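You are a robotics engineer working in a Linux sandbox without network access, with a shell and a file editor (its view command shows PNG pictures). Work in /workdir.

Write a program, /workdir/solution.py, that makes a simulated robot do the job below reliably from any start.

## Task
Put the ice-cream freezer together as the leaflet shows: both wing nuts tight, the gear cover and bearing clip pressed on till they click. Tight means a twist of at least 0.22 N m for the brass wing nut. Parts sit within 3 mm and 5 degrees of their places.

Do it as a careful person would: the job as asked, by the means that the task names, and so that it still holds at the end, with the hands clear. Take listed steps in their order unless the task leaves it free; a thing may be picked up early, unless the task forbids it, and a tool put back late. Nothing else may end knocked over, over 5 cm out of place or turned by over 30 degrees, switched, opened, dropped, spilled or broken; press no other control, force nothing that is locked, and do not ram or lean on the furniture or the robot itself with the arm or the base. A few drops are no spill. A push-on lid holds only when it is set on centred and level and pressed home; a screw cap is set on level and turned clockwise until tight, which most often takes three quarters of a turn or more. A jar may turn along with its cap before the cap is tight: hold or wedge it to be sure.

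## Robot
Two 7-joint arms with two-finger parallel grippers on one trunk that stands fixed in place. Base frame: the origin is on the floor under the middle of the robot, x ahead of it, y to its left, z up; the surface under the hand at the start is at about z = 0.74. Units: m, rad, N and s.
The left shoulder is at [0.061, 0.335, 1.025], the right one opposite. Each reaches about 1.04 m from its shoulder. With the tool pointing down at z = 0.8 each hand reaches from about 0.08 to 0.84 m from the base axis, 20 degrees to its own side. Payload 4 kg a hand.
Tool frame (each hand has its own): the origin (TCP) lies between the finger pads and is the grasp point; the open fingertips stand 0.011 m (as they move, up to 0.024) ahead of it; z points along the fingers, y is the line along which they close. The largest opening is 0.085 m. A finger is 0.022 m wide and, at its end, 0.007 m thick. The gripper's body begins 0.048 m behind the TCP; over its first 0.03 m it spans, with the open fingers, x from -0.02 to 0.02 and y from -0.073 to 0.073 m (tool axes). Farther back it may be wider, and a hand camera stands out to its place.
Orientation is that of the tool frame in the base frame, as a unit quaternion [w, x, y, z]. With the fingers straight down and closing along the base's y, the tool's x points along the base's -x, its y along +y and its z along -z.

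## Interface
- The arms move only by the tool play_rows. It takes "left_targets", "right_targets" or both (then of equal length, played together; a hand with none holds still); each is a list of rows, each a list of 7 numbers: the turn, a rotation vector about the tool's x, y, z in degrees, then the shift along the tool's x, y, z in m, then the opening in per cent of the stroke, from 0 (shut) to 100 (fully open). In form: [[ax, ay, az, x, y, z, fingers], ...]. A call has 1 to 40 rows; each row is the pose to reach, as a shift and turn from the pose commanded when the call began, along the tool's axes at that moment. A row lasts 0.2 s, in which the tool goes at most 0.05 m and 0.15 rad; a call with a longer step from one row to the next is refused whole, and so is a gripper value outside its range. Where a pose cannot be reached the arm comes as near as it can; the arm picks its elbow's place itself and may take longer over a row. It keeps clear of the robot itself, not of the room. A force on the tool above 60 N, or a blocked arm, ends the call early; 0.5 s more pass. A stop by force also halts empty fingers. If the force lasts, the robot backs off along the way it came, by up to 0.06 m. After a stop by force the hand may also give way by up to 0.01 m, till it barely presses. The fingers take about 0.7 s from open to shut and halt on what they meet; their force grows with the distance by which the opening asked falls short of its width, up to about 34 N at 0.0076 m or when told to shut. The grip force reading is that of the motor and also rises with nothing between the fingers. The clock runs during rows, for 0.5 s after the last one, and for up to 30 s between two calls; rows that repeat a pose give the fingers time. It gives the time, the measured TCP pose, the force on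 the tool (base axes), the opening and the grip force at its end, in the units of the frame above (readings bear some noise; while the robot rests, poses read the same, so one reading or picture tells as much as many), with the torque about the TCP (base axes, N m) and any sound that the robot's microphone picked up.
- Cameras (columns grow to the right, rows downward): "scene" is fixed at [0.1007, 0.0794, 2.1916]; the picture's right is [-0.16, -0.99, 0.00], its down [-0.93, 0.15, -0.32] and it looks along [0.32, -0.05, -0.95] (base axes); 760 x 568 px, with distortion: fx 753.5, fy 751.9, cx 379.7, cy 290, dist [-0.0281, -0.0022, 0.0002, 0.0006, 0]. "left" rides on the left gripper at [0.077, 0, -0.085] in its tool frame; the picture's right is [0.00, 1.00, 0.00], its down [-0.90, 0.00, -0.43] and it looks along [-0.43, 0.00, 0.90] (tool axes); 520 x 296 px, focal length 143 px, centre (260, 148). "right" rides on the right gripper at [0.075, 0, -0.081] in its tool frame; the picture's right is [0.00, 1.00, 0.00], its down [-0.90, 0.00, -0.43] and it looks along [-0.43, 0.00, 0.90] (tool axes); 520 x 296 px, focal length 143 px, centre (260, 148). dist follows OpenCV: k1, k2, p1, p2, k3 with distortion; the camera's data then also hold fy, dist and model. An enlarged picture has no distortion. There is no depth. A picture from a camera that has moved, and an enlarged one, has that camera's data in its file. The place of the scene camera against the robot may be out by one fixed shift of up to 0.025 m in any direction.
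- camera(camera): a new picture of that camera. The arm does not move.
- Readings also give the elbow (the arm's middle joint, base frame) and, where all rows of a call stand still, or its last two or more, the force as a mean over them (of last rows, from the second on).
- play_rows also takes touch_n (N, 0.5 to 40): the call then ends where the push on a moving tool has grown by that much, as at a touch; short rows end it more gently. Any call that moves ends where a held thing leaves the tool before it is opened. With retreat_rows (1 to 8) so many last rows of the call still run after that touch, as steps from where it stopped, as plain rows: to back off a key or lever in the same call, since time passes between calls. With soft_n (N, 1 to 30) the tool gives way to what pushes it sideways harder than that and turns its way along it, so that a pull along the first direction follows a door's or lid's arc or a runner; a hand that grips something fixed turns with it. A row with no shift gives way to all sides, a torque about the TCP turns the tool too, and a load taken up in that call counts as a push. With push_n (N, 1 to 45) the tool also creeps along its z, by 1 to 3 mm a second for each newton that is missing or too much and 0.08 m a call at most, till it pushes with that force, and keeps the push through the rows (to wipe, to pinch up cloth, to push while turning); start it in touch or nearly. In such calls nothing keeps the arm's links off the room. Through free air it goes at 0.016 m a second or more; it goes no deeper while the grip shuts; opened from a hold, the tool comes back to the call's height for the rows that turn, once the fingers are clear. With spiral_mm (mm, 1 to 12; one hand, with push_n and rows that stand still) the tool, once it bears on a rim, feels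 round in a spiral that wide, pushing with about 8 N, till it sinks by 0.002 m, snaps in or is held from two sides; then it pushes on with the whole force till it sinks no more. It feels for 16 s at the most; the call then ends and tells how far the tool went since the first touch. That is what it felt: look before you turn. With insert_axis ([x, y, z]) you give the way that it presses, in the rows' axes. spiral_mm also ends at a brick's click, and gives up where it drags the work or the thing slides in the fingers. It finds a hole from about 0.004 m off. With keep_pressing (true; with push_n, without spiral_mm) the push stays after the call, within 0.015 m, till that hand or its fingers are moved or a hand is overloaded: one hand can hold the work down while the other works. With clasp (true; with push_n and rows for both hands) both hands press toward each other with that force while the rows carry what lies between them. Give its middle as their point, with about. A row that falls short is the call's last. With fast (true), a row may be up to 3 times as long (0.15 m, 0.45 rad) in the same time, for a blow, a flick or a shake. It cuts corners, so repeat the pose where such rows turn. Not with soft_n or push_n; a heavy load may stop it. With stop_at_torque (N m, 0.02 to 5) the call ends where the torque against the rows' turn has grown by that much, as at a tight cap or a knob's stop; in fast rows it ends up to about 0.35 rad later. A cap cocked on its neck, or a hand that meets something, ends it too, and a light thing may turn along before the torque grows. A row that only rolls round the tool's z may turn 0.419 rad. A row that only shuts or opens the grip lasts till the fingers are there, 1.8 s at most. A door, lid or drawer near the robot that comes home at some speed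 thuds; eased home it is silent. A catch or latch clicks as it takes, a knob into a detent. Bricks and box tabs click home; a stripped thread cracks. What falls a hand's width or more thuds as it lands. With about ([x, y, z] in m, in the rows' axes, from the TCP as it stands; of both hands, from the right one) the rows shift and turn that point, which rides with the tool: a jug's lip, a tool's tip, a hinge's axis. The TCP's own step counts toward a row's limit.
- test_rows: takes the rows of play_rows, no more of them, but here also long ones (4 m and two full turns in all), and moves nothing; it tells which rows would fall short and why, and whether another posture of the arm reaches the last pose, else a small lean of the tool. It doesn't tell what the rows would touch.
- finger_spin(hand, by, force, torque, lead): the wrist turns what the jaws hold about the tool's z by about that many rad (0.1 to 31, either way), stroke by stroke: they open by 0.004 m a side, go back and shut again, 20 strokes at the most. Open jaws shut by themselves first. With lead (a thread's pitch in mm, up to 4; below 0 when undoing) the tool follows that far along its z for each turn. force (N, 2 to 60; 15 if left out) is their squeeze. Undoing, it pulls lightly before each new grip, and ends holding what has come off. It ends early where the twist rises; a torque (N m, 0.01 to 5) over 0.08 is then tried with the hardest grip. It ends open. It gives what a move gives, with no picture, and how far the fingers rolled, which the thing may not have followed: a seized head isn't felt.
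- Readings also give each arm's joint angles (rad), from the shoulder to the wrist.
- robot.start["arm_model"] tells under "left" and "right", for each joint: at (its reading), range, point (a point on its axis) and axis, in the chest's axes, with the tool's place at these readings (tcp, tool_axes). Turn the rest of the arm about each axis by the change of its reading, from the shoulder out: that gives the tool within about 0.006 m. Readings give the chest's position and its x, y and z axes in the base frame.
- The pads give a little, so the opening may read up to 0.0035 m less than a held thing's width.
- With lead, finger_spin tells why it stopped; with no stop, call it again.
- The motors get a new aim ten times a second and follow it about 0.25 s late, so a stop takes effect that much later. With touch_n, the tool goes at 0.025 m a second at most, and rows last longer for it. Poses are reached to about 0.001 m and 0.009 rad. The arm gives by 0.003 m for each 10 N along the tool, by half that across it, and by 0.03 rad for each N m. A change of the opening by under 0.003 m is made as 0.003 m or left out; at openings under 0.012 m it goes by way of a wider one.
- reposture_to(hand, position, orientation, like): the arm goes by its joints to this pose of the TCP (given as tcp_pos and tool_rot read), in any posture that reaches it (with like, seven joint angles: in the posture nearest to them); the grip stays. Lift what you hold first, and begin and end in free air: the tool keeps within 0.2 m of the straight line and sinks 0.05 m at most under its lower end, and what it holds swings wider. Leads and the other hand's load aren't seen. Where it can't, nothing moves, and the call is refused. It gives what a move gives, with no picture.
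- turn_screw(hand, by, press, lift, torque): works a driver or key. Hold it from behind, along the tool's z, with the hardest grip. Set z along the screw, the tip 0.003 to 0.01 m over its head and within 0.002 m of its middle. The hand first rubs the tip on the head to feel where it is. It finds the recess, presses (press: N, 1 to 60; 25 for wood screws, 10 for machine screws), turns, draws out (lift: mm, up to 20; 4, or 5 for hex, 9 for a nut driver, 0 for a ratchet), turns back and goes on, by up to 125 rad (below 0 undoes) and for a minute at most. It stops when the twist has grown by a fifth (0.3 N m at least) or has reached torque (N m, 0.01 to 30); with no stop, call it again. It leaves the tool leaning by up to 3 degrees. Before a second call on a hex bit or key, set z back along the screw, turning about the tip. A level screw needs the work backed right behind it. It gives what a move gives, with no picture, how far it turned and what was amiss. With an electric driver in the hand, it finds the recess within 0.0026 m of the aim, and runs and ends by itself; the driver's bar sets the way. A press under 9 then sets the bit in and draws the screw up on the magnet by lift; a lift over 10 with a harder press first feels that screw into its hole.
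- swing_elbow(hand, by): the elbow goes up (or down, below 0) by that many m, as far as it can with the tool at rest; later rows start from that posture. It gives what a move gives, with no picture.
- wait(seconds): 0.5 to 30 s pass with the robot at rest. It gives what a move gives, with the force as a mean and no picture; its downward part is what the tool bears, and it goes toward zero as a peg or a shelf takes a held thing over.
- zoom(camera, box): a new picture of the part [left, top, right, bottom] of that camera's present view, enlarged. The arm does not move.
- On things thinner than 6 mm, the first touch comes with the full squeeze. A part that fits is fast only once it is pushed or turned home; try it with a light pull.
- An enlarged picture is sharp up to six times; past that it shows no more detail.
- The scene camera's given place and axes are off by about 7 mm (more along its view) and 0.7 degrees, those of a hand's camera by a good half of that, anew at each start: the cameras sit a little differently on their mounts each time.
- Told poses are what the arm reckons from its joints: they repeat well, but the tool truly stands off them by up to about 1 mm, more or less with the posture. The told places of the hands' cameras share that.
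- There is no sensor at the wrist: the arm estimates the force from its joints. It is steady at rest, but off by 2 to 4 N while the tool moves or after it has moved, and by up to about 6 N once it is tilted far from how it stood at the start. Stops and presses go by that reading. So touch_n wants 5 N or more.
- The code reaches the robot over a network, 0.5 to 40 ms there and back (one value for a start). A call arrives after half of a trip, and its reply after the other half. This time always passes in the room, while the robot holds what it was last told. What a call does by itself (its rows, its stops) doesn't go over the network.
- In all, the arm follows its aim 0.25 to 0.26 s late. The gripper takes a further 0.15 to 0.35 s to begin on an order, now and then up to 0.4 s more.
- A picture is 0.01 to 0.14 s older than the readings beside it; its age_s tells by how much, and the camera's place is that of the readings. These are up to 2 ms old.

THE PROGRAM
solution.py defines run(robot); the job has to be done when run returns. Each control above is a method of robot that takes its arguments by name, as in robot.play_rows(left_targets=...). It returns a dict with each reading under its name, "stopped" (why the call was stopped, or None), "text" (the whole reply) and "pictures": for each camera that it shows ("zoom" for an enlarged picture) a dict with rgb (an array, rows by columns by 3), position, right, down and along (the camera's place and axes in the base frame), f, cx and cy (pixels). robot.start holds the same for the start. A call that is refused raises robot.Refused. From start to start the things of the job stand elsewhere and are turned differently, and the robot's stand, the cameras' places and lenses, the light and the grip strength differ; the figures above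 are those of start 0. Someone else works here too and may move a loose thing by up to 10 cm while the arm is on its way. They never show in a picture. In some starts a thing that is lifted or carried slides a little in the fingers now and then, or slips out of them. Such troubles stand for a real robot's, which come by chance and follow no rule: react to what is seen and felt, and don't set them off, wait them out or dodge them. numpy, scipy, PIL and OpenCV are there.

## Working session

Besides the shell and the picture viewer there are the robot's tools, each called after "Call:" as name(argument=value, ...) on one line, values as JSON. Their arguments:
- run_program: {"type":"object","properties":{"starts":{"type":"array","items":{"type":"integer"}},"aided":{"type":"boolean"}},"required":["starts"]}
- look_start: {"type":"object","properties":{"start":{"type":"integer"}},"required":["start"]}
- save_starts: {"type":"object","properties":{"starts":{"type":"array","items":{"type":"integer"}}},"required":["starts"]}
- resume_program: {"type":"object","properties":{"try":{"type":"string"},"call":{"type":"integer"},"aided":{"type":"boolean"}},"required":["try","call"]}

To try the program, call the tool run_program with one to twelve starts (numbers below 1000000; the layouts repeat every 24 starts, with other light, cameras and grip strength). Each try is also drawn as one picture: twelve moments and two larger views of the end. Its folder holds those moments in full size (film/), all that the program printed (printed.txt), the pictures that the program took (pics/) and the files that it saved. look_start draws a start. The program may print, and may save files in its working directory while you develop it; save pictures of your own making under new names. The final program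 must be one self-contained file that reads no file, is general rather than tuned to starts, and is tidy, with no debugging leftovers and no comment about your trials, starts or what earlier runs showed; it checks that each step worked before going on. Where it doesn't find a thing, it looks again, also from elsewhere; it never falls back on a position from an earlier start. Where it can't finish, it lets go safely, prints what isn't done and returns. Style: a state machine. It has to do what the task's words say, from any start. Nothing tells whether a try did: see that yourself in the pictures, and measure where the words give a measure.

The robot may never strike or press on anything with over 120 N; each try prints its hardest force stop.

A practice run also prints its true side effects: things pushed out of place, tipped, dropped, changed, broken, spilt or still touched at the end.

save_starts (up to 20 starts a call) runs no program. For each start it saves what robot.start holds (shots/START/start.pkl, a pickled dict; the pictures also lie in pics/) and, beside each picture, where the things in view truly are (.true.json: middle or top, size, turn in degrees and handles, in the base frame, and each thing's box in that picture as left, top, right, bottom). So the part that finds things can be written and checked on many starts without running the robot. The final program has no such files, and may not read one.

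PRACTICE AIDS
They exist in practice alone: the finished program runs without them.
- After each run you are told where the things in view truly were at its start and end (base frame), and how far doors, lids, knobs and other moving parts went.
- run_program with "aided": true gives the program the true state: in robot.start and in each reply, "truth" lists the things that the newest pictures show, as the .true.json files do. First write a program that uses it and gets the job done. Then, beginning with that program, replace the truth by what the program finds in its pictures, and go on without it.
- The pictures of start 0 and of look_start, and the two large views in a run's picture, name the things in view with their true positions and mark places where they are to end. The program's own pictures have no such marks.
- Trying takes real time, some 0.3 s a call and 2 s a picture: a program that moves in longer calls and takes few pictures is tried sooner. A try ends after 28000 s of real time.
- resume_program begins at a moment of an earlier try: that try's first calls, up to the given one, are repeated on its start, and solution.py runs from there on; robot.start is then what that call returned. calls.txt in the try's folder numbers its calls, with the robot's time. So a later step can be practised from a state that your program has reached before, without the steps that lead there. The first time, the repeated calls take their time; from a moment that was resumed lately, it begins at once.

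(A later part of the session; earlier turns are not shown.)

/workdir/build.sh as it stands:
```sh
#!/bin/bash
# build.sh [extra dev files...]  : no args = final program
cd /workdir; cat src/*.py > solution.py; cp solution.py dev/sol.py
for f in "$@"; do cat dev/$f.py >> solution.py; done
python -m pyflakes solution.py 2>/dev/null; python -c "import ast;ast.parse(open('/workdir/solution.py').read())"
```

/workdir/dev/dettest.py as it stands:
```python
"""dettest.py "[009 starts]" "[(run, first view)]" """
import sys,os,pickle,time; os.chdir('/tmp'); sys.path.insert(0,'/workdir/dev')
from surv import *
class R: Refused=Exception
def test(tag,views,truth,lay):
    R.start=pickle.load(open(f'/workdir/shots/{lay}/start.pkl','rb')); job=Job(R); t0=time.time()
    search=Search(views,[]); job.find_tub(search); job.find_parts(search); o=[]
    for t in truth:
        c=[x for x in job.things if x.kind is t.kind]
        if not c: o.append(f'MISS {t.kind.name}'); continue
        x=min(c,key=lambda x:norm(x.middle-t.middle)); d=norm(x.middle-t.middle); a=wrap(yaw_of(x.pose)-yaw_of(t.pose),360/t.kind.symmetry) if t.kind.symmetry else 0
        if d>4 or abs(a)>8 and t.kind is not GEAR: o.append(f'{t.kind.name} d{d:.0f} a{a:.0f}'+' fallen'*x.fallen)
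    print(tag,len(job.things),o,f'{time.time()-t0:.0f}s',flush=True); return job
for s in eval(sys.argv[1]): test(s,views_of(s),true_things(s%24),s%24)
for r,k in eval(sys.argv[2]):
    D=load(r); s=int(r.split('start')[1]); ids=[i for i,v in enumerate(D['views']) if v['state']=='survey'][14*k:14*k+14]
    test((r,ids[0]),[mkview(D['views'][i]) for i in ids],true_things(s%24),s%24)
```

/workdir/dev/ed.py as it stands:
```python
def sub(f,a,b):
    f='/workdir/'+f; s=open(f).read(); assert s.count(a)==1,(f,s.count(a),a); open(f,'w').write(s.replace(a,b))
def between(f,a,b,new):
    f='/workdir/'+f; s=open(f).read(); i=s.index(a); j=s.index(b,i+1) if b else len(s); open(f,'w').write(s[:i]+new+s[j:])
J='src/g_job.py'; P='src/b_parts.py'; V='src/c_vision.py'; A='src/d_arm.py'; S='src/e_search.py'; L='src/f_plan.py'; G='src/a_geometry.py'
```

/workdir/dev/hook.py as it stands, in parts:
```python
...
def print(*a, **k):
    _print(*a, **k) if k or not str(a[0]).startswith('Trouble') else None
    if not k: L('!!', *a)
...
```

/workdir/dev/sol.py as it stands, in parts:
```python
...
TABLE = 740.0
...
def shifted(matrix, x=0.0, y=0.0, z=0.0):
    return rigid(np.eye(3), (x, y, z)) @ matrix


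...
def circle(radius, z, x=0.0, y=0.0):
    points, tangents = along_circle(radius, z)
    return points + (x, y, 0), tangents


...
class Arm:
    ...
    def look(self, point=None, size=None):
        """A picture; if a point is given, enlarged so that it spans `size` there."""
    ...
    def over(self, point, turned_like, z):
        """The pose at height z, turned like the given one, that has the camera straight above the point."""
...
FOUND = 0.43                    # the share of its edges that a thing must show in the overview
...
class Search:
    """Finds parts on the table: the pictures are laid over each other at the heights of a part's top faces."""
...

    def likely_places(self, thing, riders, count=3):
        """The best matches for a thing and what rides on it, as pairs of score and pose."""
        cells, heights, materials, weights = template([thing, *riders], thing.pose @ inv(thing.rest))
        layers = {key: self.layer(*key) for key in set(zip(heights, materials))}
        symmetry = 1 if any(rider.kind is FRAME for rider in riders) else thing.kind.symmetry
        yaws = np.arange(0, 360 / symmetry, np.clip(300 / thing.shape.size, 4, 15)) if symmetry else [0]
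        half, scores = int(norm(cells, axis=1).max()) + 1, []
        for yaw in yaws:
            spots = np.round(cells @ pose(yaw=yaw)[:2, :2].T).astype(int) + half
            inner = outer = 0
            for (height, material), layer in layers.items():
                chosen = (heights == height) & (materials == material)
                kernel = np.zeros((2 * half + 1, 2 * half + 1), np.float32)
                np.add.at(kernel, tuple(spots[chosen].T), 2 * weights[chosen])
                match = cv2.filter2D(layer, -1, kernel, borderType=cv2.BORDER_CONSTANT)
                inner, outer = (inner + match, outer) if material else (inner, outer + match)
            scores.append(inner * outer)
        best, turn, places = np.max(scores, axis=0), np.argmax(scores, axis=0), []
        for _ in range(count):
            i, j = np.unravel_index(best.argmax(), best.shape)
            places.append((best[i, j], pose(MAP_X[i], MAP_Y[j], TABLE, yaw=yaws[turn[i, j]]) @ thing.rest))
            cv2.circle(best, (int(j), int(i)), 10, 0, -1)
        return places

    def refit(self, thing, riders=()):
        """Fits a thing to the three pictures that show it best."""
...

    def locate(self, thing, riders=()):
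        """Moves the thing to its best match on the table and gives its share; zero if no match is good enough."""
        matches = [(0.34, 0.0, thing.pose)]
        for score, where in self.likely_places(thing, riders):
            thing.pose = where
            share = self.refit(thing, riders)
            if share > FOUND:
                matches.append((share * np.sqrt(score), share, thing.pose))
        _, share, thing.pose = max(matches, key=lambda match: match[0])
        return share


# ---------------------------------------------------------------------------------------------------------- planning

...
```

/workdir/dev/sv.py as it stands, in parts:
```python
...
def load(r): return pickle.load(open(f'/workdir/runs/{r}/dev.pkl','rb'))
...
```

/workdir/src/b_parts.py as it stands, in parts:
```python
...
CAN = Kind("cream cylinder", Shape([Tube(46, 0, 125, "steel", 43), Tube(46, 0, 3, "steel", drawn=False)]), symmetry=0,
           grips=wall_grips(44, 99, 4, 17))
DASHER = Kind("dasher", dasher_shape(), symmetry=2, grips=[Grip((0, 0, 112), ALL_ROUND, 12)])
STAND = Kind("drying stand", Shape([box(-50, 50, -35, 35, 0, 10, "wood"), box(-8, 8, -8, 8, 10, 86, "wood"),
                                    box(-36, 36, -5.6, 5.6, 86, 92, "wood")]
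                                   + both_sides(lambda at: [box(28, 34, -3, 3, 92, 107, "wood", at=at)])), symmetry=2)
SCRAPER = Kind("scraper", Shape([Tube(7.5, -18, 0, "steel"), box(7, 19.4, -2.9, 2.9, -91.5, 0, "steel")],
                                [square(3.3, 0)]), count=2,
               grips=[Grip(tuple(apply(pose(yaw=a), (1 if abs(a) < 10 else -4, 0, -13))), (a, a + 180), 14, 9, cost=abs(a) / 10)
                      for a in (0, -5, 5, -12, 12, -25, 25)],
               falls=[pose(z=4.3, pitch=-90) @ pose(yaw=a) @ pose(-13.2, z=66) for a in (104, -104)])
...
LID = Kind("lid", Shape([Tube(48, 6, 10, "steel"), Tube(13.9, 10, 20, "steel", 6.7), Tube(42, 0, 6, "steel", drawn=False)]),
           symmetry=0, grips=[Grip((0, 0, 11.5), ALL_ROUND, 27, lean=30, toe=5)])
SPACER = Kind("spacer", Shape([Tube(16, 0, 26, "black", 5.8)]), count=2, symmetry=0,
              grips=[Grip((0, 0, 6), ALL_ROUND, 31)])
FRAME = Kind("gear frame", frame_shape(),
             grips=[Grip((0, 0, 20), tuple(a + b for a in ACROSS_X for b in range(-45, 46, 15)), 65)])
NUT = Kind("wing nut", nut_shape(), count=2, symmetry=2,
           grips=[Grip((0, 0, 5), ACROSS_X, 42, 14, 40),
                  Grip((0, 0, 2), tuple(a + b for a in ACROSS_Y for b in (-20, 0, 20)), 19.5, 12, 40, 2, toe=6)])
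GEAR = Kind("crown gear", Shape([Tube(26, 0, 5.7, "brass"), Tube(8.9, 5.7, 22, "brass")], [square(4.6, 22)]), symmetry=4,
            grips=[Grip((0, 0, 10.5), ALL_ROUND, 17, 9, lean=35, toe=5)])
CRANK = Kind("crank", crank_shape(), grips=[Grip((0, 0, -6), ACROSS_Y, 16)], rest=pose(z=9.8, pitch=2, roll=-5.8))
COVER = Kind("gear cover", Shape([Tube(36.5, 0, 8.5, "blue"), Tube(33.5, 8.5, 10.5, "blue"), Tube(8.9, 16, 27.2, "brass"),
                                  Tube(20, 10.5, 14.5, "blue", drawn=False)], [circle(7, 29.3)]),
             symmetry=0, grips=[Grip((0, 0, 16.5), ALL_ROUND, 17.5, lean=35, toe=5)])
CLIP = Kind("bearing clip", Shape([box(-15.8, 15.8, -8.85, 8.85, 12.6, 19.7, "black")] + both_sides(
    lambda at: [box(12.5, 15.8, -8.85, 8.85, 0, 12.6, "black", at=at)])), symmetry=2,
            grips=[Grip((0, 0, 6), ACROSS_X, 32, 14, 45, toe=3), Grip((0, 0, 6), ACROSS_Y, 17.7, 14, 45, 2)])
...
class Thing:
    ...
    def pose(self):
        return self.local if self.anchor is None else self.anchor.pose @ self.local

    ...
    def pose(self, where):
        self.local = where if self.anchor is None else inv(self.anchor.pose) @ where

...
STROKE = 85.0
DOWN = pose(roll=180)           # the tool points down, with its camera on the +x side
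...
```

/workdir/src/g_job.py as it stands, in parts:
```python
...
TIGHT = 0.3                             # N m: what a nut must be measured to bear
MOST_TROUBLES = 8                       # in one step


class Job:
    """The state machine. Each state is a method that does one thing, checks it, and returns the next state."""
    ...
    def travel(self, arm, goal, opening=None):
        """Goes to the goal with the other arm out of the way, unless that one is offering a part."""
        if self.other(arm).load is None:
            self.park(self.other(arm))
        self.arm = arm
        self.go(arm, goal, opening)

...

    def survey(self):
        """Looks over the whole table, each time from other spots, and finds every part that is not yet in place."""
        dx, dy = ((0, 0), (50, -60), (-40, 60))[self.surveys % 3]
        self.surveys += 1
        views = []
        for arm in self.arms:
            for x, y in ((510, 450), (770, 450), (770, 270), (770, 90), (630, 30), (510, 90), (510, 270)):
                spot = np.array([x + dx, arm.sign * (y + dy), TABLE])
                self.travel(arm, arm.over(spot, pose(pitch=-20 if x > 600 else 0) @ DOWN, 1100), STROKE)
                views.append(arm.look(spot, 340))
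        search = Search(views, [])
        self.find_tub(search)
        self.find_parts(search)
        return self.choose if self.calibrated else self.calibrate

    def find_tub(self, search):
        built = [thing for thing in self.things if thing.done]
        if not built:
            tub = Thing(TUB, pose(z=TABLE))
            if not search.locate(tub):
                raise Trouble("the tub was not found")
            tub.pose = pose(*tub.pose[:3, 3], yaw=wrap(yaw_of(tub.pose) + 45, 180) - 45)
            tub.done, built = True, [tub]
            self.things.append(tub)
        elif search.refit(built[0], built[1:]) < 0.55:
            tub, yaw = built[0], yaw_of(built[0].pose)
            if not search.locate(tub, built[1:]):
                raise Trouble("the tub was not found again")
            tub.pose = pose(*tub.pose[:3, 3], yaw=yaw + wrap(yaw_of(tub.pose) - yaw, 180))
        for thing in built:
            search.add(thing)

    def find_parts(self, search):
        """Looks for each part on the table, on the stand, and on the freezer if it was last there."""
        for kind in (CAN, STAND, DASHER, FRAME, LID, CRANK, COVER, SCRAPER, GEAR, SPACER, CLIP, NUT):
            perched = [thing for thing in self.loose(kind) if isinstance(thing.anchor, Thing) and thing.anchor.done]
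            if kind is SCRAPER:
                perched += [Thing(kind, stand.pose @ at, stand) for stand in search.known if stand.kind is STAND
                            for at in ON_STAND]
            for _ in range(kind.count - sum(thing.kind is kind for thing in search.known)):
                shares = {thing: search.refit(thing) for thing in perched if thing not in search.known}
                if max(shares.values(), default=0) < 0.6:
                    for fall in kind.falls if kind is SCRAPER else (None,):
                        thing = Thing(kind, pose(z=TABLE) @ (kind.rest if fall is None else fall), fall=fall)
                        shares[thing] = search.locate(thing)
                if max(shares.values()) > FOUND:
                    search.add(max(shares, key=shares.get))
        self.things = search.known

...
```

View /workdir/pics/m.png

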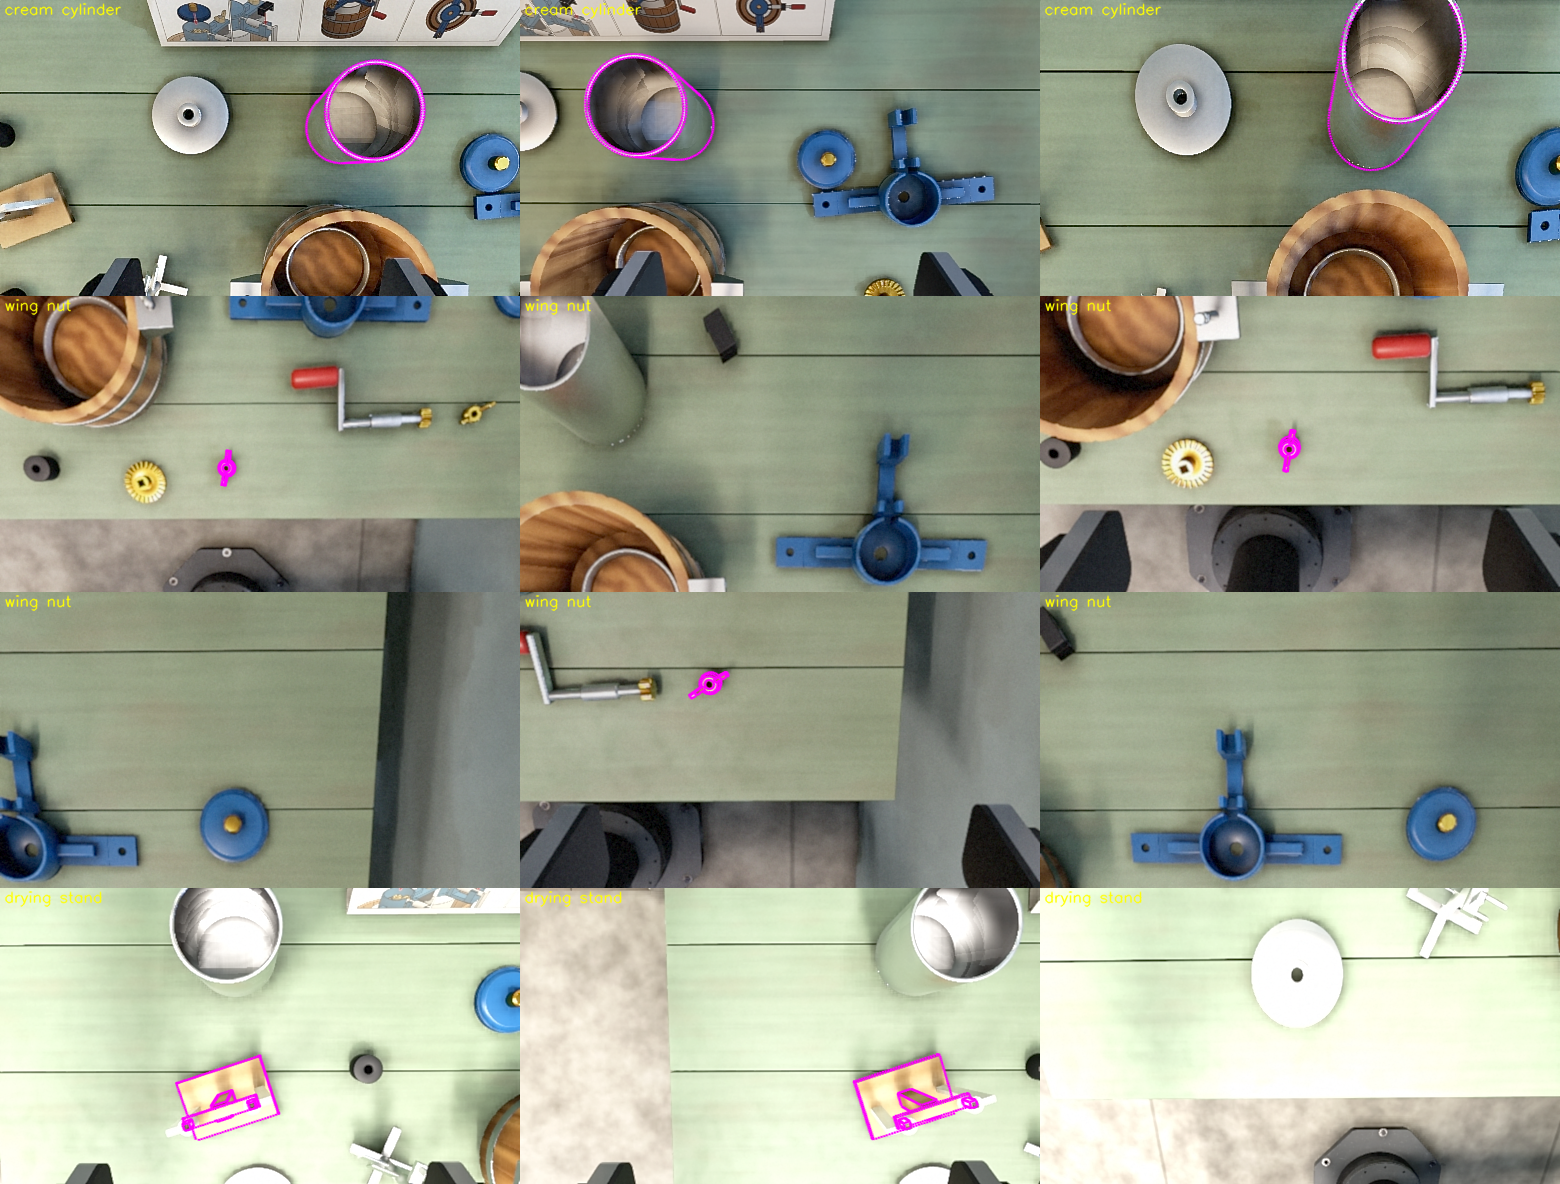

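```bash
cd /workdir/dev && python - <<'E'
from ed import *
sub(S,"def likely_places(self, thing, riders, count=3):","def likely_places(self, thing, riders, count=5):")
sub(S,"cv2.circle(best, (int(j), int(i)), 10, 0, -1)","cv2.circle(best, (int(j), int(i)), max(10, half // 2), 0, -1)")
between(S,"    def locate(self, thing",None,'''    def locate(self, thing, riders=()):
        """Moves the thing to its best match on the table and gives its share; zero if no match is good enough."""
        places, (best, share, found) = self.likely_places(thing, riders), (0.3, 0.0, thing.pose)
        for offsets in ((0,), (-7, 7)):
            for (score, where), x, y in product(places, offsets, offsets):
                thing.pose = shifted(where, x, y)
                if 0.8 * np.sqrt(score) > best and (seen := self.refit(thing, riders)) > max(FOUND, best / np.sqrt(score)):
                    best, share, found = seen * np.sqrt(score), seen, thing.pose
            if share:
                break
        thing.pose = found
        return share
''')
between(J,"    def survey(self):","    def find_tub",'''    def survey(self):
        """Looks over the whole table for every part that is not yet in place, and again from other spots if one lacks."""
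        views = []
        for _ in range(2):
            dx, dy = ((0, 0), (50, -60), (-40, 60))[self.surveys % 3]
            self.surveys += 1
            for arm, (x, y) in product(self.arms, LOOKOUTS):
                spot = np.array([x + dx, arm.sign * (y + dy), TABLE])
                self.travel(arm, arm.over(spot, pose(pitch=-20 if x > 600 else 0) @ DOWN, 1100), STROKE)
                views.append(arm.look(spot, 340))
            search = Search(views, [])
            self.find_tub(search)
            self.find_parts(search)
            if len(self.things) > sum(kind.count for kind in PARTS):
                break
        return self.choose if self.calibrated else self.calibrate

''')
sub(J,"for kind in (CAN, STAND, DASHER, FRAME, LID, CRANK, COVER, SCRAPER, GEAR, SPACER, CLIP, NUT):","for kind in PARTS:")
sub(J,'''MOST_TROUBLES = 8                       # in one step
''','''MOST_TROUBLES = 8                       # in one step
LOOKOUTS = ((510, 450), (770, 450), (770, 270), (770, 90), (630, 30), (510, 90), (510, 270))
PARTS = (STAND, FRAME, LID, CAN, DASHER, CRANK, COVER, SCRAPER, GEAR, SPACER, CLIP, NUT)    # in the order of the search
''')
E
cd /workdir; ./build.sh; cd dev; (timeout 570 python dettest.py "[24,26,31,32,38,39,41,44]" "[]" > /tmp/p1.txt 2>&1 & timeout 570 python dettest.py "[46,47]" "[('014_start%d'%s,0) for s in (48,49,51,52,57,64)]" > /tmp/p2.txt 2>&1; wait; cat /tmp/p1.txt /tmp/p2.txt)
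```

```text
24 16 ['crank d4 a0', 'bearing clip d4 a-1'] 32s
26 16 ['crown gear d4 a1', 'wing nut d4 a-1', 'gear cover d5 a0', 'bearing clip d4 a0'] 34s
31 16 [] 32s
32 16 [] 32s
38 16 [] 31s
39 16 ['gear frame d5 a0', 'crown gear d5 a15', 'crank d5 a0', 'wing nut d5 a-1', 'wing nut d5 a1', 'bearing clip d4 a3'] 31s
41 16 [] 29s
44 16 [] 27s
46 16 [] 33s
47 16 [] 34s
('014_start48', 2) 16 [] 31s
('014_start49', 2) 16 [] 31s
('014_start51', 2) 16 [] 29s
('014_start52', 2) 16 [] 29s
('014_start57', 2) 16 [] 38s
('014_start64', 2) 16 [] 26s
```

```bash
cd /workdir && ./build.sh hook
```

```text
(no output)
```

Call:
run_program(starts=[20,5,51,57], aided=true)

```text
start 20: the program ran to its end; ended at 1804 s after 1213 calls; force stops 0; side effects: ic clip on the floor; picture: runs/016_start20/film.png
truly, at the start (base frame, m): wooden freezer tub middle [0.657, -0.027, 0.827], turned -87.0 degrees; cream cylinder middle [0.837, 0.19, 0.802], turned 63.0 degrees; dasher middle [0.686, 0.178, 0.82], turned -68.0 degrees; white scraper middle [0.74, 0.286, 0.804], turned -87.0 degrees; white scraper middle [0.737, 0.354, 0.804], turned 93.0 degrees; cylinder lid middle [0.612, 0.316, 0.749], turned -87.0 degrees; blue gear frame middle [0.85, -0.477, 0.76], turned -78.0 degrees; black spacer middle [0.548, 0.15, 0.753], turned 130.0 degrees; black spacer middle [0.51, 0.32, 0.753], turned -118.0 degrees; brass crown gear middle [0.51, -0.051, 0.751], turned -4.0 degrees; freezer crank middle [0.525, -0.252, 0.751], turned 161.0 degrees; brass wing nut middle [0.637, -0.343, 0.751], turned -91.0 degrees; brass wing nut middle [0.617, -0.461, 0.751], turned -73.0 degrees; blue gear cover middle [0.708, -0.252, 0.754], turned 156.0 degrees; black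 bearing clip middle [0.788, -0.042, 0.75], turned -132.0 degrees
truly, at the end (base frame, m): wooden freezer tub middle [0.624, 0.02, 0.827], turned -74.0 degrees; cream cylinder middle [0.624, 0.02, 0.814], turned 29.0 degrees; dasher middle [0.622, 0.02, 0.836], turned -60.0 degrees; white scraper middle [0.635, -0.002, 0.82], turned -60.0 degrees; cylinder lid middle [0.623, 0.02, 0.88], turned -114.0 degrees; blue gear frame middle [0.659, 0.031, 0.911], turned -74.0 degrees; black spacer middle [0.652, -0.075, 0.878], turned 132.0 degrees; black spacer middle [0.596, 0.115, 0.878], turned -147.0 degrees; brass crown gear middle [0.622, 0.019, 0.91], turned -60.0 degrees; freezer crank middle [0.717, 0.047, 0.892], turned -74.0 degrees; brass wing nut middle [0.596, 0.115, 0.91], turned -67.0 degrees; brass wing nut middle [0.651, -0.075, 0.91], turned -101.0 degrees; blue gear cover middle [0.623, 0.021, 0.941], turned 172.0 degrees; black bearing clip middle [0.377, 0.194, 0.009], turned -91.0 degrees
Not done: bearing clip
left 1 t 1804.5

start 5: the program ran to its end; ended at 1147 s after 761 calls; force stops 0; side effects: none; picture: runs/016_start5/film.png
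truly, at the start (base frame, m): wooden freezer tub middle [0.6, 0.08, 0.827], turned -90.0 degrees; cream cylinder middle [0.49, 0.435, 0.802], turned -38.0 degrees; dasher middle [0.434, 0.159, 0.82], turned -113.0 degrees; white scraper middle [0.801, 0.379, 0.804], turned -69.0 degrees; white scraper middle [0.778, 0.442, 0.804], turned 111.0 degrees; cylinder lid middle [0.713, 0.581, 0.749], turned 68.0 degrees; blue gear frame middle [0.727, -0.339, 0.76], turned -97.0 degrees; black spacer middle [0.722, 0.185, 0.753], turned 88.0 degrees; black spacer middle [0.699, 0.442, 0.753], turned -176.0 degrees; brass crown gear middle [0.714, -0.091, 0.751], turned -44.0 degrees; freezer crank middle [0.503, -0.149, 0.751], turned 158.0 degrees; brass wing nut middle [0.74, -0.178, 0.751], turned -79.0 degrees; brass wing nut middle [0.479, -0.344, 0.751], turned 31.0 degrees; blue gear cover middle [0.804, -0.022, 0.754], turned 91.0 degrees; black bearing clip middle [0.597, -0.152, 0.75], turned 97.0 degrees
truly, at the end (base frame, m): wooden freezer tub middle [0.599, 0.08, 0.827], turned -89.0 degrees; cream cylinder middle [0.599, 0.08, 0.814], turned -67.0 degrees; dasher middle [0.599, 0.08, 0.836], turned -86.0 degrees; cylinder lid middle [0.599, 0.08, 0.88], turned 15.0 degrees; blue gear frame middle [0.635, 0.081, 0.911], turned -90.0 degrees; black spacer middle [0.6, -0.019, 0.878], turned 60.0 degrees; black spacer middle [0.597, 0.18, 0.878], turned 139.0 degrees; freezer crank middle [0.695, 0.081, 0.892], turned -90.0 degrees; brass wing nut middle [0.598, 0.179, 0.91], turned -66.0 degrees; brass wing nut middle [0.6, -0.019, 0.91], turned 96.0 degrees; blue gear cover middle [0.598, 0.08, 0.941], turned 92.0 degrees; black bearing clip middle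 [0.695, 0.081, 0.925], turned 93.0 degrees
The freezer is put together.
left 0 t 1147.0

start 51: the program ran to its end; ended at 1823 s after 1238 calls; force stops 0; side effects: none; picture: runs/016_start51/film.png
truly, at the start (base frame, m): wooden freezer tub middle [0.623, 0.1, 0.827], turned -95.0 degrees; cream cylinder middle [0.717, 0.301, 0.802], turned 108.0 degrees; dasher middle [0.567, 0.321, 0.82], turned 33.0 degrees; white scraper middle [0.731, 0.408, 0.804], turned -77.0 degrees; white scraper middle [0.715, 0.474, 0.804], turned 103.0 degrees; cylinder lid middle [0.506, 0.477, 0.749], turned -98.0 degrees; blue gear frame middle [0.691, -0.162, 0.76], turned -98.0 degrees; black spacer middle [0.452, 0.195, 0.753], turned 12.0 degrees; black spacer middle [0.445, 0.284, 0.753], turned -130.0 degrees; brass crown gear middle [0.468, 0.068, 0.751], turned -22.0 degrees; freezer crank middle [0.502, -0.195, 0.751], turned 143.0 degrees; brass wing nut middle [0.832, -0.128, 0.751], turned 155.0 degrees; brass wing nut middle [0.64, -0.442, 0.751], turned 23.0 degrees; blue gear cover middle [0.799, 0.163, 0.754], turned 161.0 degrees; black bearing clip middle [0.81, 0.0, 0.75], turned 111.0 degrees
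truly, at the end (base frame, m): wooden freezer tub middle [0.635, 0.09, 0.827], turned -92.0 degrees; cream cylinder middle [0.636, 0.09, 0.814], turned 89.0 degrees; dasher middle [0.636, 0.089, 0.836], turned 87.0 degrees; white scraper middle [0.638, 0.114, 0.82], turned 87.0 degrees; cylinder lid middle [0.636, 0.089, 0.88], turned -137.0 degrees; blue gear frame middle [0.671, 0.088, 0.911], turned -92.0 degrees; black spacer middle [0.632, -0.008, 0.878], turned -17.0 degrees; black spacer middle [0.638, 0.189, 0.878], turned -155.0 degrees; brass crown gear middle [0.636, 0.088, 0.91], turned 87.0 degrees; freezer crank middle [0.731, 0.086, 0.892], turned -92.0 degrees; brass wing nut middle [0.638, 0.189, 0.91], turned -178.0 degrees; brass wing nut middle [0.632, -0.009, 0.91], turned 84.0 degrees; blue gear cover middle [0.634, 0.09, 0.941], turned -170.0 degrees
Not done: bearing clip
left 1 t 1823.0

start 57: the program ran to its end; ended at 1240 s after 818 calls; force stops 0; side effects: none; picture: runs/016_start57/film.png
truly, at the start (base frame, m): wooden freezer tub middle [0.629, -0.069, 0.827], turned -97.0 degrees; cream cylinder middle [0.859, 0.298, 0.802], turned -61.0 degrees; dasher middle [0.623, 0.126, 0.82], turned 158.0 degrees; white scraper middle [0.708, 0.275, 0.804], turned -72.0 degrees; white scraper middle [0.687, 0.339, 0.804], turned 108.0 degrees; cylinder lid middle [0.567, 0.273, 0.749], turned 61.0 degrees; blue gear frame middle [0.699, -0.364, 0.76], turned -90.0 degrees; black spacer middle [0.494, -0.078, 0.753], turned 85.0 degrees; black spacer middle [0.732, 0.151, 0.753], turned 23.0 degrees; brass crown gear middle [0.446, -0.198, 0.751], turned 64.0 degrees; freezer crank middle [0.553, -0.331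, 0.751], turned 169.0 degrees; brass wing nut middle [0.674, -0.551, 0.751], turned 152.0 degrees; brass wing nut middle [0.797, -0.557, 0.751], turned 77.0 degrees; blue gear cover middle [0.808, -0.011, 0.754], turned -175.0 degrees; black bearing clip middle [0.55, -0.495, 0.75], turned 33.0 degrees
truly, at the end (base frame, m): wooden freezer tub middle [0.629, -0.068, 0.827], turned -97.0 degrees; cream cylinder middle [0.629, -0.068, 0.814], turned -75.0 degrees; dasher middle [0.629, -0.068, 0.836], turned 84.0 degrees; white scraper middle [0.626, -0.094, 0.82], turned -96.0 degrees; white scraper middle [0.631, -0.043, 0.82], turned 84.0 degrees; cylinder lid middle [0.629, -0.068, 0.88], turned 8.0 degrees; blue gear frame middle [0.665, -0.072, 0.911], turned -97.0 degrees; black spacer middle [0.616, -0.167, 0.878], turned 51.0 degrees; black spacer middle [0.641, 0.03, 0.878], turned 16.0 degrees; brass crown gear middle [0.629, -0.068, 0.91], turned 85.0 degrees; freezer crank middle [0.725, -0.08, 0.892], turned -97.0 degrees; brass wing nut middle [0.617, -0.167, 0.91], turned 86.0 degrees; brass wing nut middle [0.641, 0.03, 0.91], turned 95.0 degrees; blue gear cover middle [0.628, -0.068, 0.941], turned -160.0 degrees; black bearing clip middle [0.724, -0.08, 0.925], turned 82.0 degrees
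The freezer is put together.
left 0 t 1240.0
```

View /workdir/runs/016_start57/film.png

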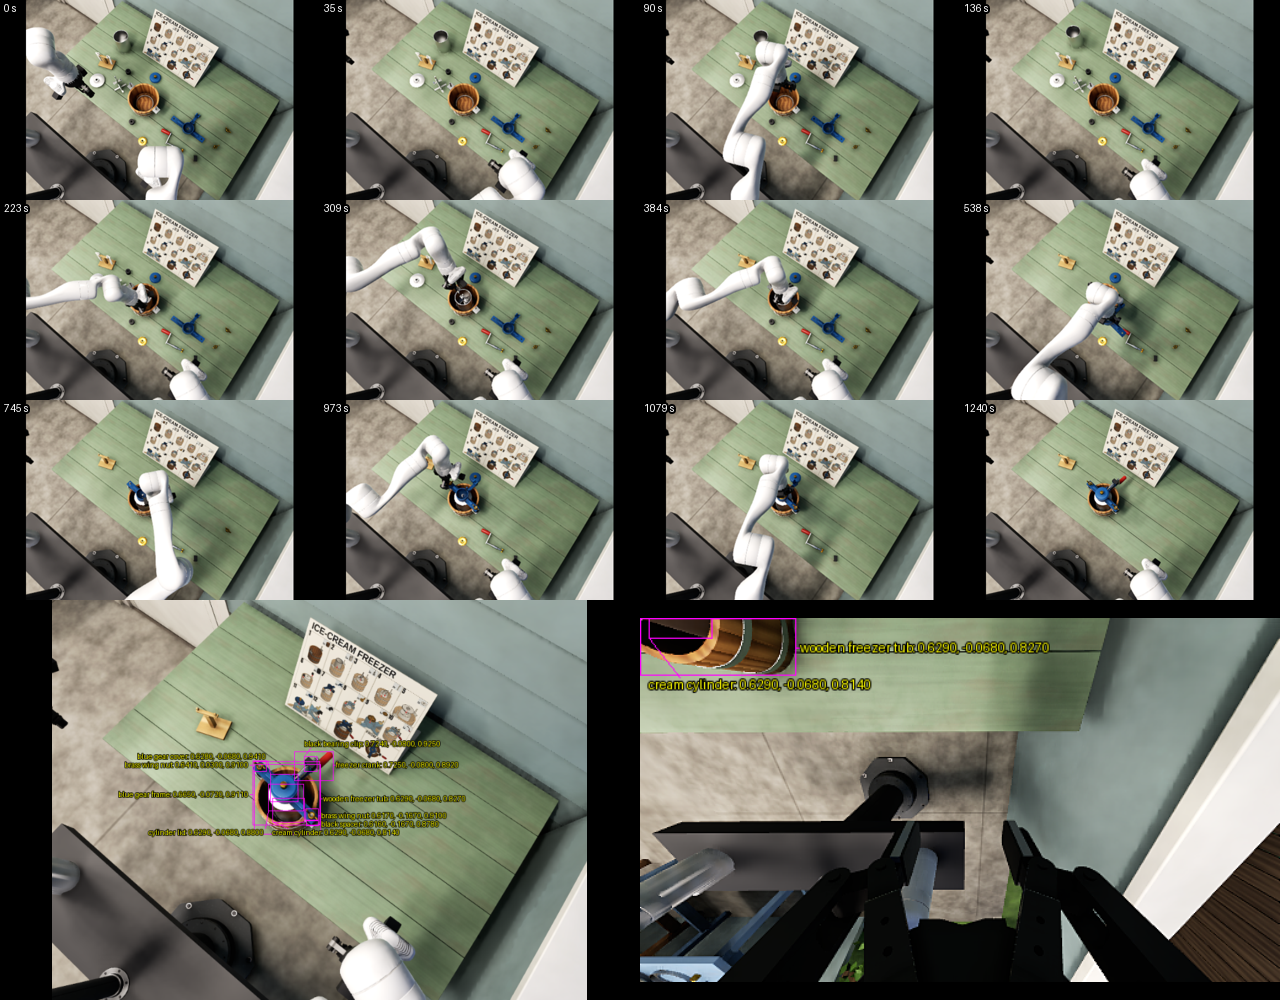

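```bash
cd /workdir; for s in 5 57 20 51; do echo "--- $s"; grep -h "!!\|SLIDE" runs/016_start$s/log.txt | cut -c1-170; done; python dev/lg.py 016_start57 770 830 . 190
```

```text
--- 5
[186  298.4]   SLIDE lid (-0.6 0.5 -1.1 0.4 -0.1 0.0) true (-1 1 -1) tilt 1 cpu 0.6
[299  433.9]   SLIDE gear frame (-2.7 -1.8 0.7 -5.9 -3.9 0.3) true (0 -0 -18) tilt 7 cpu 2.1
[735 1111.4]   SLIDE bearing clip (-5.5 -0.0 2.5 23.1 0.0 -0.1) true (0 1 -0) tilt 0 cpu 0.6
[761 1147.0] !! The freezer is put together.
[761 1147.0] !! left 0 t 1147.0
--- 57
[ 50  129.0] !! Trouble: the cream cylinder is not where it was
[206  370.9]   SLIDE scraper (0.2 1.7 1.7 -0.5 -22.8 -0.9) true (-3 -33 5) tilt 23 cpu 0.4
[786 1199.1]   SLIDE bearing clip (-5.1 0.6 2.9 23.0 0.0 0.1) true (0 1 0) tilt 0 cpu 0.6
[818 1240.0] !! The freezer is put together.
[818 1240.0] !! left 0 t 1240.0
--- 20
[730 1148.9] !! Trouble: the bearing clip is not where it was
[792 1228.2] !! Trouble: the bearing clip was not found
[852 1309.2] !! Trouble: the bearing clip was not found
[912 1389.5] !! Trouble: the bearing clip was not found
[972 1472.3] !! Trouble: the bearing clip was not found
[1032 1554.7] !! Trouble: the bearing clip was not found
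[1092 1633.4] !! Trouble: the bearing clip was not found
[1152 1715.3] !! Trouble: the bearing clip was not found
[1212 1794.5] !! Trouble: the bearing clip was not found
[1213 1804.5] !! Not done: bearing clip
[1213 1804.5] !! left 1 t 1804.5
--- 51
[132  226.0]   SLIDE scraper (-0.3 -2.1 -1.2 -0.1 3.5 -0.5) true (0 -3 -2) tilt 3 cpu 0.5
[480  709.2] !! Trouble: the wing nut has slipped out of the fingers
[762 1126.8] !! Trouble: the tub is not where it was
[764 1132.1]   SLIDE bearing clip (-1.9 -0.8 1.3 7.1 -0.0 -0.1) true (1 -1 1) tilt 0 cpu 0.3
[819 1206.3] !! Trouble: the gear frame is not where it was
[821 1210.1]   SLIDE bearing clip (-3.4 -1.3 0.7 11.5 -0.0 0.0) true (1 -1 -0) tilt 0 cpu 0.3
[870 1285.2] !! Trouble: the left arm could not reach its goal
[875 1300.6]   SLIDE bearing clip (-1.1 -0.5 2.5 -9.8 0.1 0.2) true (-1 -2 -0) tilt 0 cpu 0.3
[931 1382.3]   SLIDE bearing clip (0.2 0.1 0.4 -1.0 -0.0 -0.0) true (0 0 0) tilt 0 cpu 0.6
[954 1423.3] !! Trouble: the bearing clip does not click home
[995 1495.0] !! Trouble: the fingers did not close on the bearing clip
[1057 1573.7] !! Trouble: the bearing clip was not found
[1117 1653.2] !! Trouble: the bearing clip was not found
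[1177 1733.7] !! Trouble: the bearing clip was not found
[1237 1813.3] !! Trouble: the bearing clip was not found
[1238 1823.0] !! Not done: bearing clip
[1238 1823.0] !! left 1 t 1823.0
770 FIT#224 tub [197] share 0.76 d(1.1 -0.3 0 0 0 0.1) (628.1 -69.7 740.0 -97.3) TRUE (629 -68 740) yaw -97 tilt 0
770 FIT#225 gear cover [195, 196] share 0.43 d(1.8 -1.0 0 0) (629.2 -69.6 936.5 22.7) TRUE (628 -68 926) yaw -160 tilt 0
770 FIT#226 gear cover [195, 196] share 0.53 d(1.4 -0.7 0 0) (628.8 -69.5 931.0 22.7) TRUE (628 -68 926) yaw -160 tilt 0
770 FIT#227 gear cover [195, 196] share 0.78 d(0.6 0.4 0 0) (627.5 -68.8 926.5 22.7) TRUE (628 -68 926) yaw -160 tilt 0
770 == choose bearing clip
770 PLAN right  bearing clip cost 1.7 (549.5 -494.3 770.7 -58.0 -10.0 0) -> (721.4 -81.4 948.1 -7.3 -10.0 0) cpu 0
770 == approach bearing clip
771 l 20r  (400.3 450.3 1078.4 -0.1 -0.3 -0.1) e(0.3 0.3 -1.6) F(-0 -2 1) Tz-0.12 w59.6 J80,22,1443  
772 r 22r  (549.5 -494.1 800.8 -58.3 -10.0 0) e(0 0.2 0.1) F(-1 0 1) Tz0.14 w46.1 J33,-39,1343  
773 FIT#228 bearing clip [198] share 0.78 d(0.6 1.4 0 0 0 0.4) (550.3 -494.6 740.0 32.4) TRUE (550 -495 740) yaw 33 tilt 0
774 r 2r  (549.2 -492.7 794.5 -57.4 -10.1 0.2) e(0 0.2 -0.2) F(-0 -1 -2) Tz0.19 w46.1 J32,-39,1341  
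775 FIT#229 bearing clip [199] share 0.79 d(0 0 0 0 0 0.2) (550.3 -494.6 740.0 32.6) TRUE (550 -495 740) yaw 33 tilt 0
775 == grasp bearing clip
776 r 4r t (549.5 -492.7 778.8 -57.4 -10.1 0.2) e(0.3 0.2 0.1) F(-0) Tz0.10 w46.1 J30,-39,1332  
777 r 3r t (548.9 -493.6 770.5 -57.3 -9.6 -0.4) e(-0.3 -0.7 -0.2) F(-0 -1 -1) Tz0.27 w46.1 J30,-39,1326  
778 r 2r  (549.3 -493.5 771.1 -57.6 -9.7 -0.4) e(0.4 0.1 0.6) F(-0 0 1) Tz0.23 w32.0 J30,-39,1326  
779 FIT#230 bearing clip [200] share 0.68 d(-0.4 0.1 0 0 0 -0.3) (549.9 -494.8 740.0 32.2) TRUE (550 -495 740) yaw 32 tilt 0
779 == lift bearing clip
780 r 6r  (549.0 -493.0 795.4 -57.6 -9.7 -0.4) e(-0.3 0.5 -0.7) F(-2 -0 -4) Tz0.08 w32.0 J33,-39,1340  
780 == aim bearing clip
781 r 25r  (662.1 -75.1 1005.5 -7.0 -10.1 -0.3) e(-1.3 0.4 0.7) F(-2 0 -1) Tz0.08 w32.0 J79,-33,1325  
782 FIT#231 tub [201] share 0.80 d(-1.1 0.3 0 0 0 0.7) (628.5 -68.7 740.0 -96.6) TRUE (629 -68 740) yaw -97 tilt 0
783 r 2r  (664.3 -73.9 1004.0 -7.0 -9.7 -0.7) e(0.3 -0.7 -0.8) F(-1 0 -3) Tz0.11 w32.0 J80,-33,1320  
784 FIT#232 gear frame [202] share 0.86 d(0.6 0.5 0 0) (628.0 -69.0 891.0 -96.6) TRUE (628 -67 891) yaw -97 tilt 0
784 == insert bearing clip
785 r 6r  (722.3 -79.3 977.1 -6.5 -9.4 -0.4) e(-0.7 0.4 0.6) F(-1 -1 -0) Tz0.37 w32.0 J87,-29,1256  
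786 FIT#233 bearing clip [203] share 0.73 d(0 0 0 0) (723.5 -79.6 946.0 83.3 -0.1 0.2) TRUE (724 -79 946) yaw 83 tilt 0
786 FIT#234 bearing clip [203] share 0.88 d(0 5.2 2.8 23.0 0 0.1) (718.4 -79.0 948.9 83.4 -0.1 23.2) TRUE (724 -79 946) yaw 83 tilt 0
786 SLIDE bearing clip (-5.1 0.6 2.9 23.0 0 0.1) true (0 1 0) tilt 0 cpu 0.6
787 r 6r  (717.6 -79.2 966.6 -6.6 -32.7 -0.3) e(0.7 -0.2 -0.3) F(-1 -1 -4) Tz0.00 w32.0 J42,-47,1346  
788 r 1r t (716.4 -78.9 963.4 -6.6 -32.7 -0.3) e(-0.5 0.1 -0.5) F(-0 -1 -3) Tz0.33 w32.0 J42,-48,1346  
789 r 2r t (717.3 -79.0 958.6 -6.2 -32.7 -1.2) e(0.4 0 -0.3) F(-2 -2 -3) Tz0.23 w32.0 J42,-48,1343  
790 r 6r t (717.4 -79.1 951.8 -6.3 -32.7 -0.2) e(0.5 -0.1 0.9) F(-1 -1 -3) Tz0.17 w32.0 J40,-48,1343  
791 r 2r t (716.6 -78.7 948.8 -6.6 -32.7 -0.2) e(-0.3 0.3 -0.1) F(-0 -1 -2) Tz0.14 w32.0 J40,-48,1342  
792 r 6r t (716.5 -78.7 947.5 -6.5 -32.4 -0.6) e(-0.4 0.3 6.6) F(-0 -2 0) Tz0.23 w32.0 J40,-48,1341 TOUCH
794 r 2r  (716.6 -78.6 947.5 -6.3 -32.8 -0.5) e(0.7 0.3 3.0) F(-4 -1 2) Tz0.16 w32.0 J40,-48,1341  
795 r 2r  (716.5 -78.7 947.5 -6.4 -33.1 -0.5) e(0.7 0 3.0) F(-2 -1 6) Tz0.17 w32.0 J39,-49,1342  
796 r 2r  (716.4 -78.7 947.5 -6.4 -33.2 -0.5) e(0.2 0.2 3.0) F(-3 -1 9) Tz0.17 w32.0 J39,-49,1342  
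797 r 2r  (716.4 -78.7 947.5 -6.5 -33.4 -0.3) e(0.5 0.3 3.0) F(-2 -2 11) Tz0.21 w32.0 J39,-49,1342  
798 r 2r  (716.4 -78.7 947.4 -6.5 -33.5 -0.3) e(0.4 0.3 2.9) F(-4 -2 14) Tz0.20 w32.0 J38,-49,1342  
798 SUNK bearing clip True 2.5 off (-0.5 0.3)
798 == release bearing clip
799 r 2r  (717.0 -79.5 947.3 -6.2 -33.2 -0.8) e(-1.9 -1.9 -15.0) F(-1 -1 -4) Tz0.03 w46.1 J39,-49,1341  
800 r 4r  (717.0 -78.8 979.8 -6.4 -33.2 -0.7) e(0 0.7 -0.1) F(-1 -1 -4) Tz0.24 w46.1 J44,-47,1350  
800 == press bearing clip
801 r 8r  (724.4 -80.3 980.6 -6.6 -6.2 3.4) e(0 -0.2 -0.1) F(-2 1 0) Tz0.19 w0 J91,-28,1241  
802 r 3r t (724.3 -79.9 969.9 -6.7 -4.9 2.7) e(-0.1 0.2 0.2) F(-3) Tz0.13 w0 J94,-28,1225  
803 r 13r t (724.3 -80.0 961.3 -6.1 -4.9 2.6) e(-0.1 0.1 10.6) F(-2 2 -0) Tz0.04 w0 J92,-27,1227 TOUCH
805 r 2r  (724.1 -79.9 961.2 -6.4 -5.1 2.7) e(0.1 -0.3 2.9) F(-1 2 4) Tz0.04 w0 J91,-28,1231  
806 r 2r  (724.0 -79.8 961.0 -6.5 -5.3 2.4) e(0 -0.2 2.8) F(-0 -0 6) Tz0.09 w0 J91,-28,1230  
807 r 2r  (724.0 -79.6 960.2 -6.5 -5.3 2.5) e(0.1 0.3 2.2) F(-1 -0 9) Tz0.16 w0 J91,-28,1231  
808 r 2r  (724.1 -79.6 960.1 -6.4 -5.4 2.5) e(0.3 0.1 2.9) F(-1 -1 11) Tz0.17 w0 J90,-28,1233  
809 r 2r  (724.1 -79.6 959.9 -6.6 -5.5 2.6) e(0.3 0.1 2.8) F(-3 -1 14) Tz0.16 w0 J90,-28,1234  
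810 r 2r  (724.0 -79.7 959.8 -6.4 -5.7 2.6) e(0.4 0.1 2.9) F(-1 -0 19) Tz0.11 w0 J89,-28,1237  
811 r 2r  (723.9 -80.2 959.2 -6.5 -5.7 2.7) e(0.1 -0.4 2.4) F(-1 -1 21) Tz0.12 w0 J89,-28,1237  {heard: snap}
812 r 5r  (723.8 -80.2 982.8 -6.6 -5.5 2.6) e(-0.9 0.4 -20.3) F(-2 2 -1) Tz0.06 w0 J95,-28,1227  
812 == check bearing clip
813 r 3r  (724.0 -80.3 999.5 -6.5 -7.4 3.5) e(0.2 -0.1 0.8) F(-0 -0 -1) Tz0.10 w60.5 J92,-28,1248  
815 r 4r  (661.0 -68.0 1008.5 -6.5 -7.4 3.5) e(-0.2 0 -0.2) F(-1 -1 -1) Tz0.00 w60.5 J80,-32,1322  
817 FIT#235 tub [206] share 0.79 d(0 0.1 0 0 0 -0.2) (628.6 -68.7 740.0 -96.8) TRUE (629 -68 740) yaw -97 tilt 0
817 FIT#236 bearing clip [204, 205] share 0.53 d(0.5 0.5 0 0 0 -2.0) (724.0 -79.8 924.4 81.3) TRUE (724 -80 915) yaw 82 tilt 0
817 FIT#237 bearing clip [204, 205] share 0.71 d(0.2 -0.1 0 0 0 -1.0) (724.6 -80.2 918.9 82.3) TRUE (724 -80 915) yaw 82 tilt 0
817 FIT#238 bearing clip [204, 205] share 0.84 d(0.2 0.1 0 0 0 -1.0) (724.3 -80.2 914.4 82.3) TRUE (724 -80 915) yaw 82 tilt 0
817 == choose 
817 == finish 
818 r 18r  (400.5 -450.1 1080.0 0 0.1 0) e(0.5 -0.1 0) F(0 1 -0) Tz-0.19 w60.5 J81,20,1442  
818 !! The freezer is put together.
818 !! left 0 t 1240.0
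```

```bash
cd /workdir && python dev/lg.py 016_start20 0 735 "clip|PLAN.*reloc" 200 | head -40; python - <<'E'
import pickle
D=pickle.load(open('/workdir/runs/016_start20/dev.pkl','rb')); last=None
for i,v in enumerate(D['views']):
    for t in v['truth']:
        if 'clip' in t['name'] and t['centre']!=last: last=t['centre']; print(i,v['call'],v['state'],t['centre'],t['yaw'],t['tilt'])
E
```

```text
35 FIT#14 bearing clip [12, 5, 11] share 0.57 d(0 0 0 0) (789.7 -39.8 740.0 47.8) TRUE (788 -42 740) yaw -132 tilt 0
48 PLAN right reloc tub cost 0 (612.3 42.6 855.9 32.7) -> (565.8 73.6 855.9 47.7) cpu 29.3
279 PLAN right reloc bearing clip cost 5.4 (784.2 -45.8 772.2 47.8 -20.0 0) -> (422.1 2.1 772.2 -15.0 -20.0 0) cpu 1.8
281 FIT#99 bearing clip [88] share 0.84 d(-3.5 -0.2 0 0) (787.6 -42.5 740.0 47.8) TRUE (788 -42 740) yaw -132 tilt 0
283 FIT#100 bearing clip [89] share 0.83 d(-0.2 0 0 0) (787.4 -42.7 740.0 47.7) TRUE (788 -42 740) yaw -132 tilt 0
287 FIT#101 bearing clip [90] share 0.79 d(0.1 0.3 0 0 0 -0.1) (787.3 -42.4 740.0 47.6) TRUE (788 -42 740) yaw -132 tilt 0
290 FIT#102 bearing clip [91] share 0.80 d(-0.1 0 0 0 0.1 0) (430.2 -0.8 774.4 -14.9 0.1 -0.2) TRUE (430 -1 774) yaw 165 tilt 0
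290 FIT#103 bearing clip [91] share 0.80 d(-0.3 0 -0.9 0.1 0.2 0) (430.0 -0.7 773.5 -14.9 0.3 -0.1) TRUE (430 -1 774) yaw 165 tilt 0
290 held bearing clip (0 0 0 0) true (-0 -0 -0) tilt 0 cpu 0.3
295 SUNK bearing clip True 0.4 off (0.2 0.6)
727 == choose bearing clip
727 PLAN left  bearing clip cost 1.8 (430.8 2.9 771.2 -105.0 -15.0 0) -> (713.8 46.3 948.6 16.0 -15.0 0) cpu 0.1
727 == approach bearing clip
730 FIT#209 bearing clip [186] share 0.30 d(-3.0 -0.6 0 0 0 -1.4) (426.9 0.2 740.0 -16.4) TRUE (377 194 0) yaw -91 tilt 90
730 !! Trouble: the bearing clip is not where it was
730 == recover bearing clip
733 == survey bearing clip
0 4 wake [0.788, -0.042, 0.75] -132.0 0
91 290 set_down [0.43, -0.001, 0.784] 165.0 0
92 299 approach [0.377, 0.194, 0.009] -91.0 90
```

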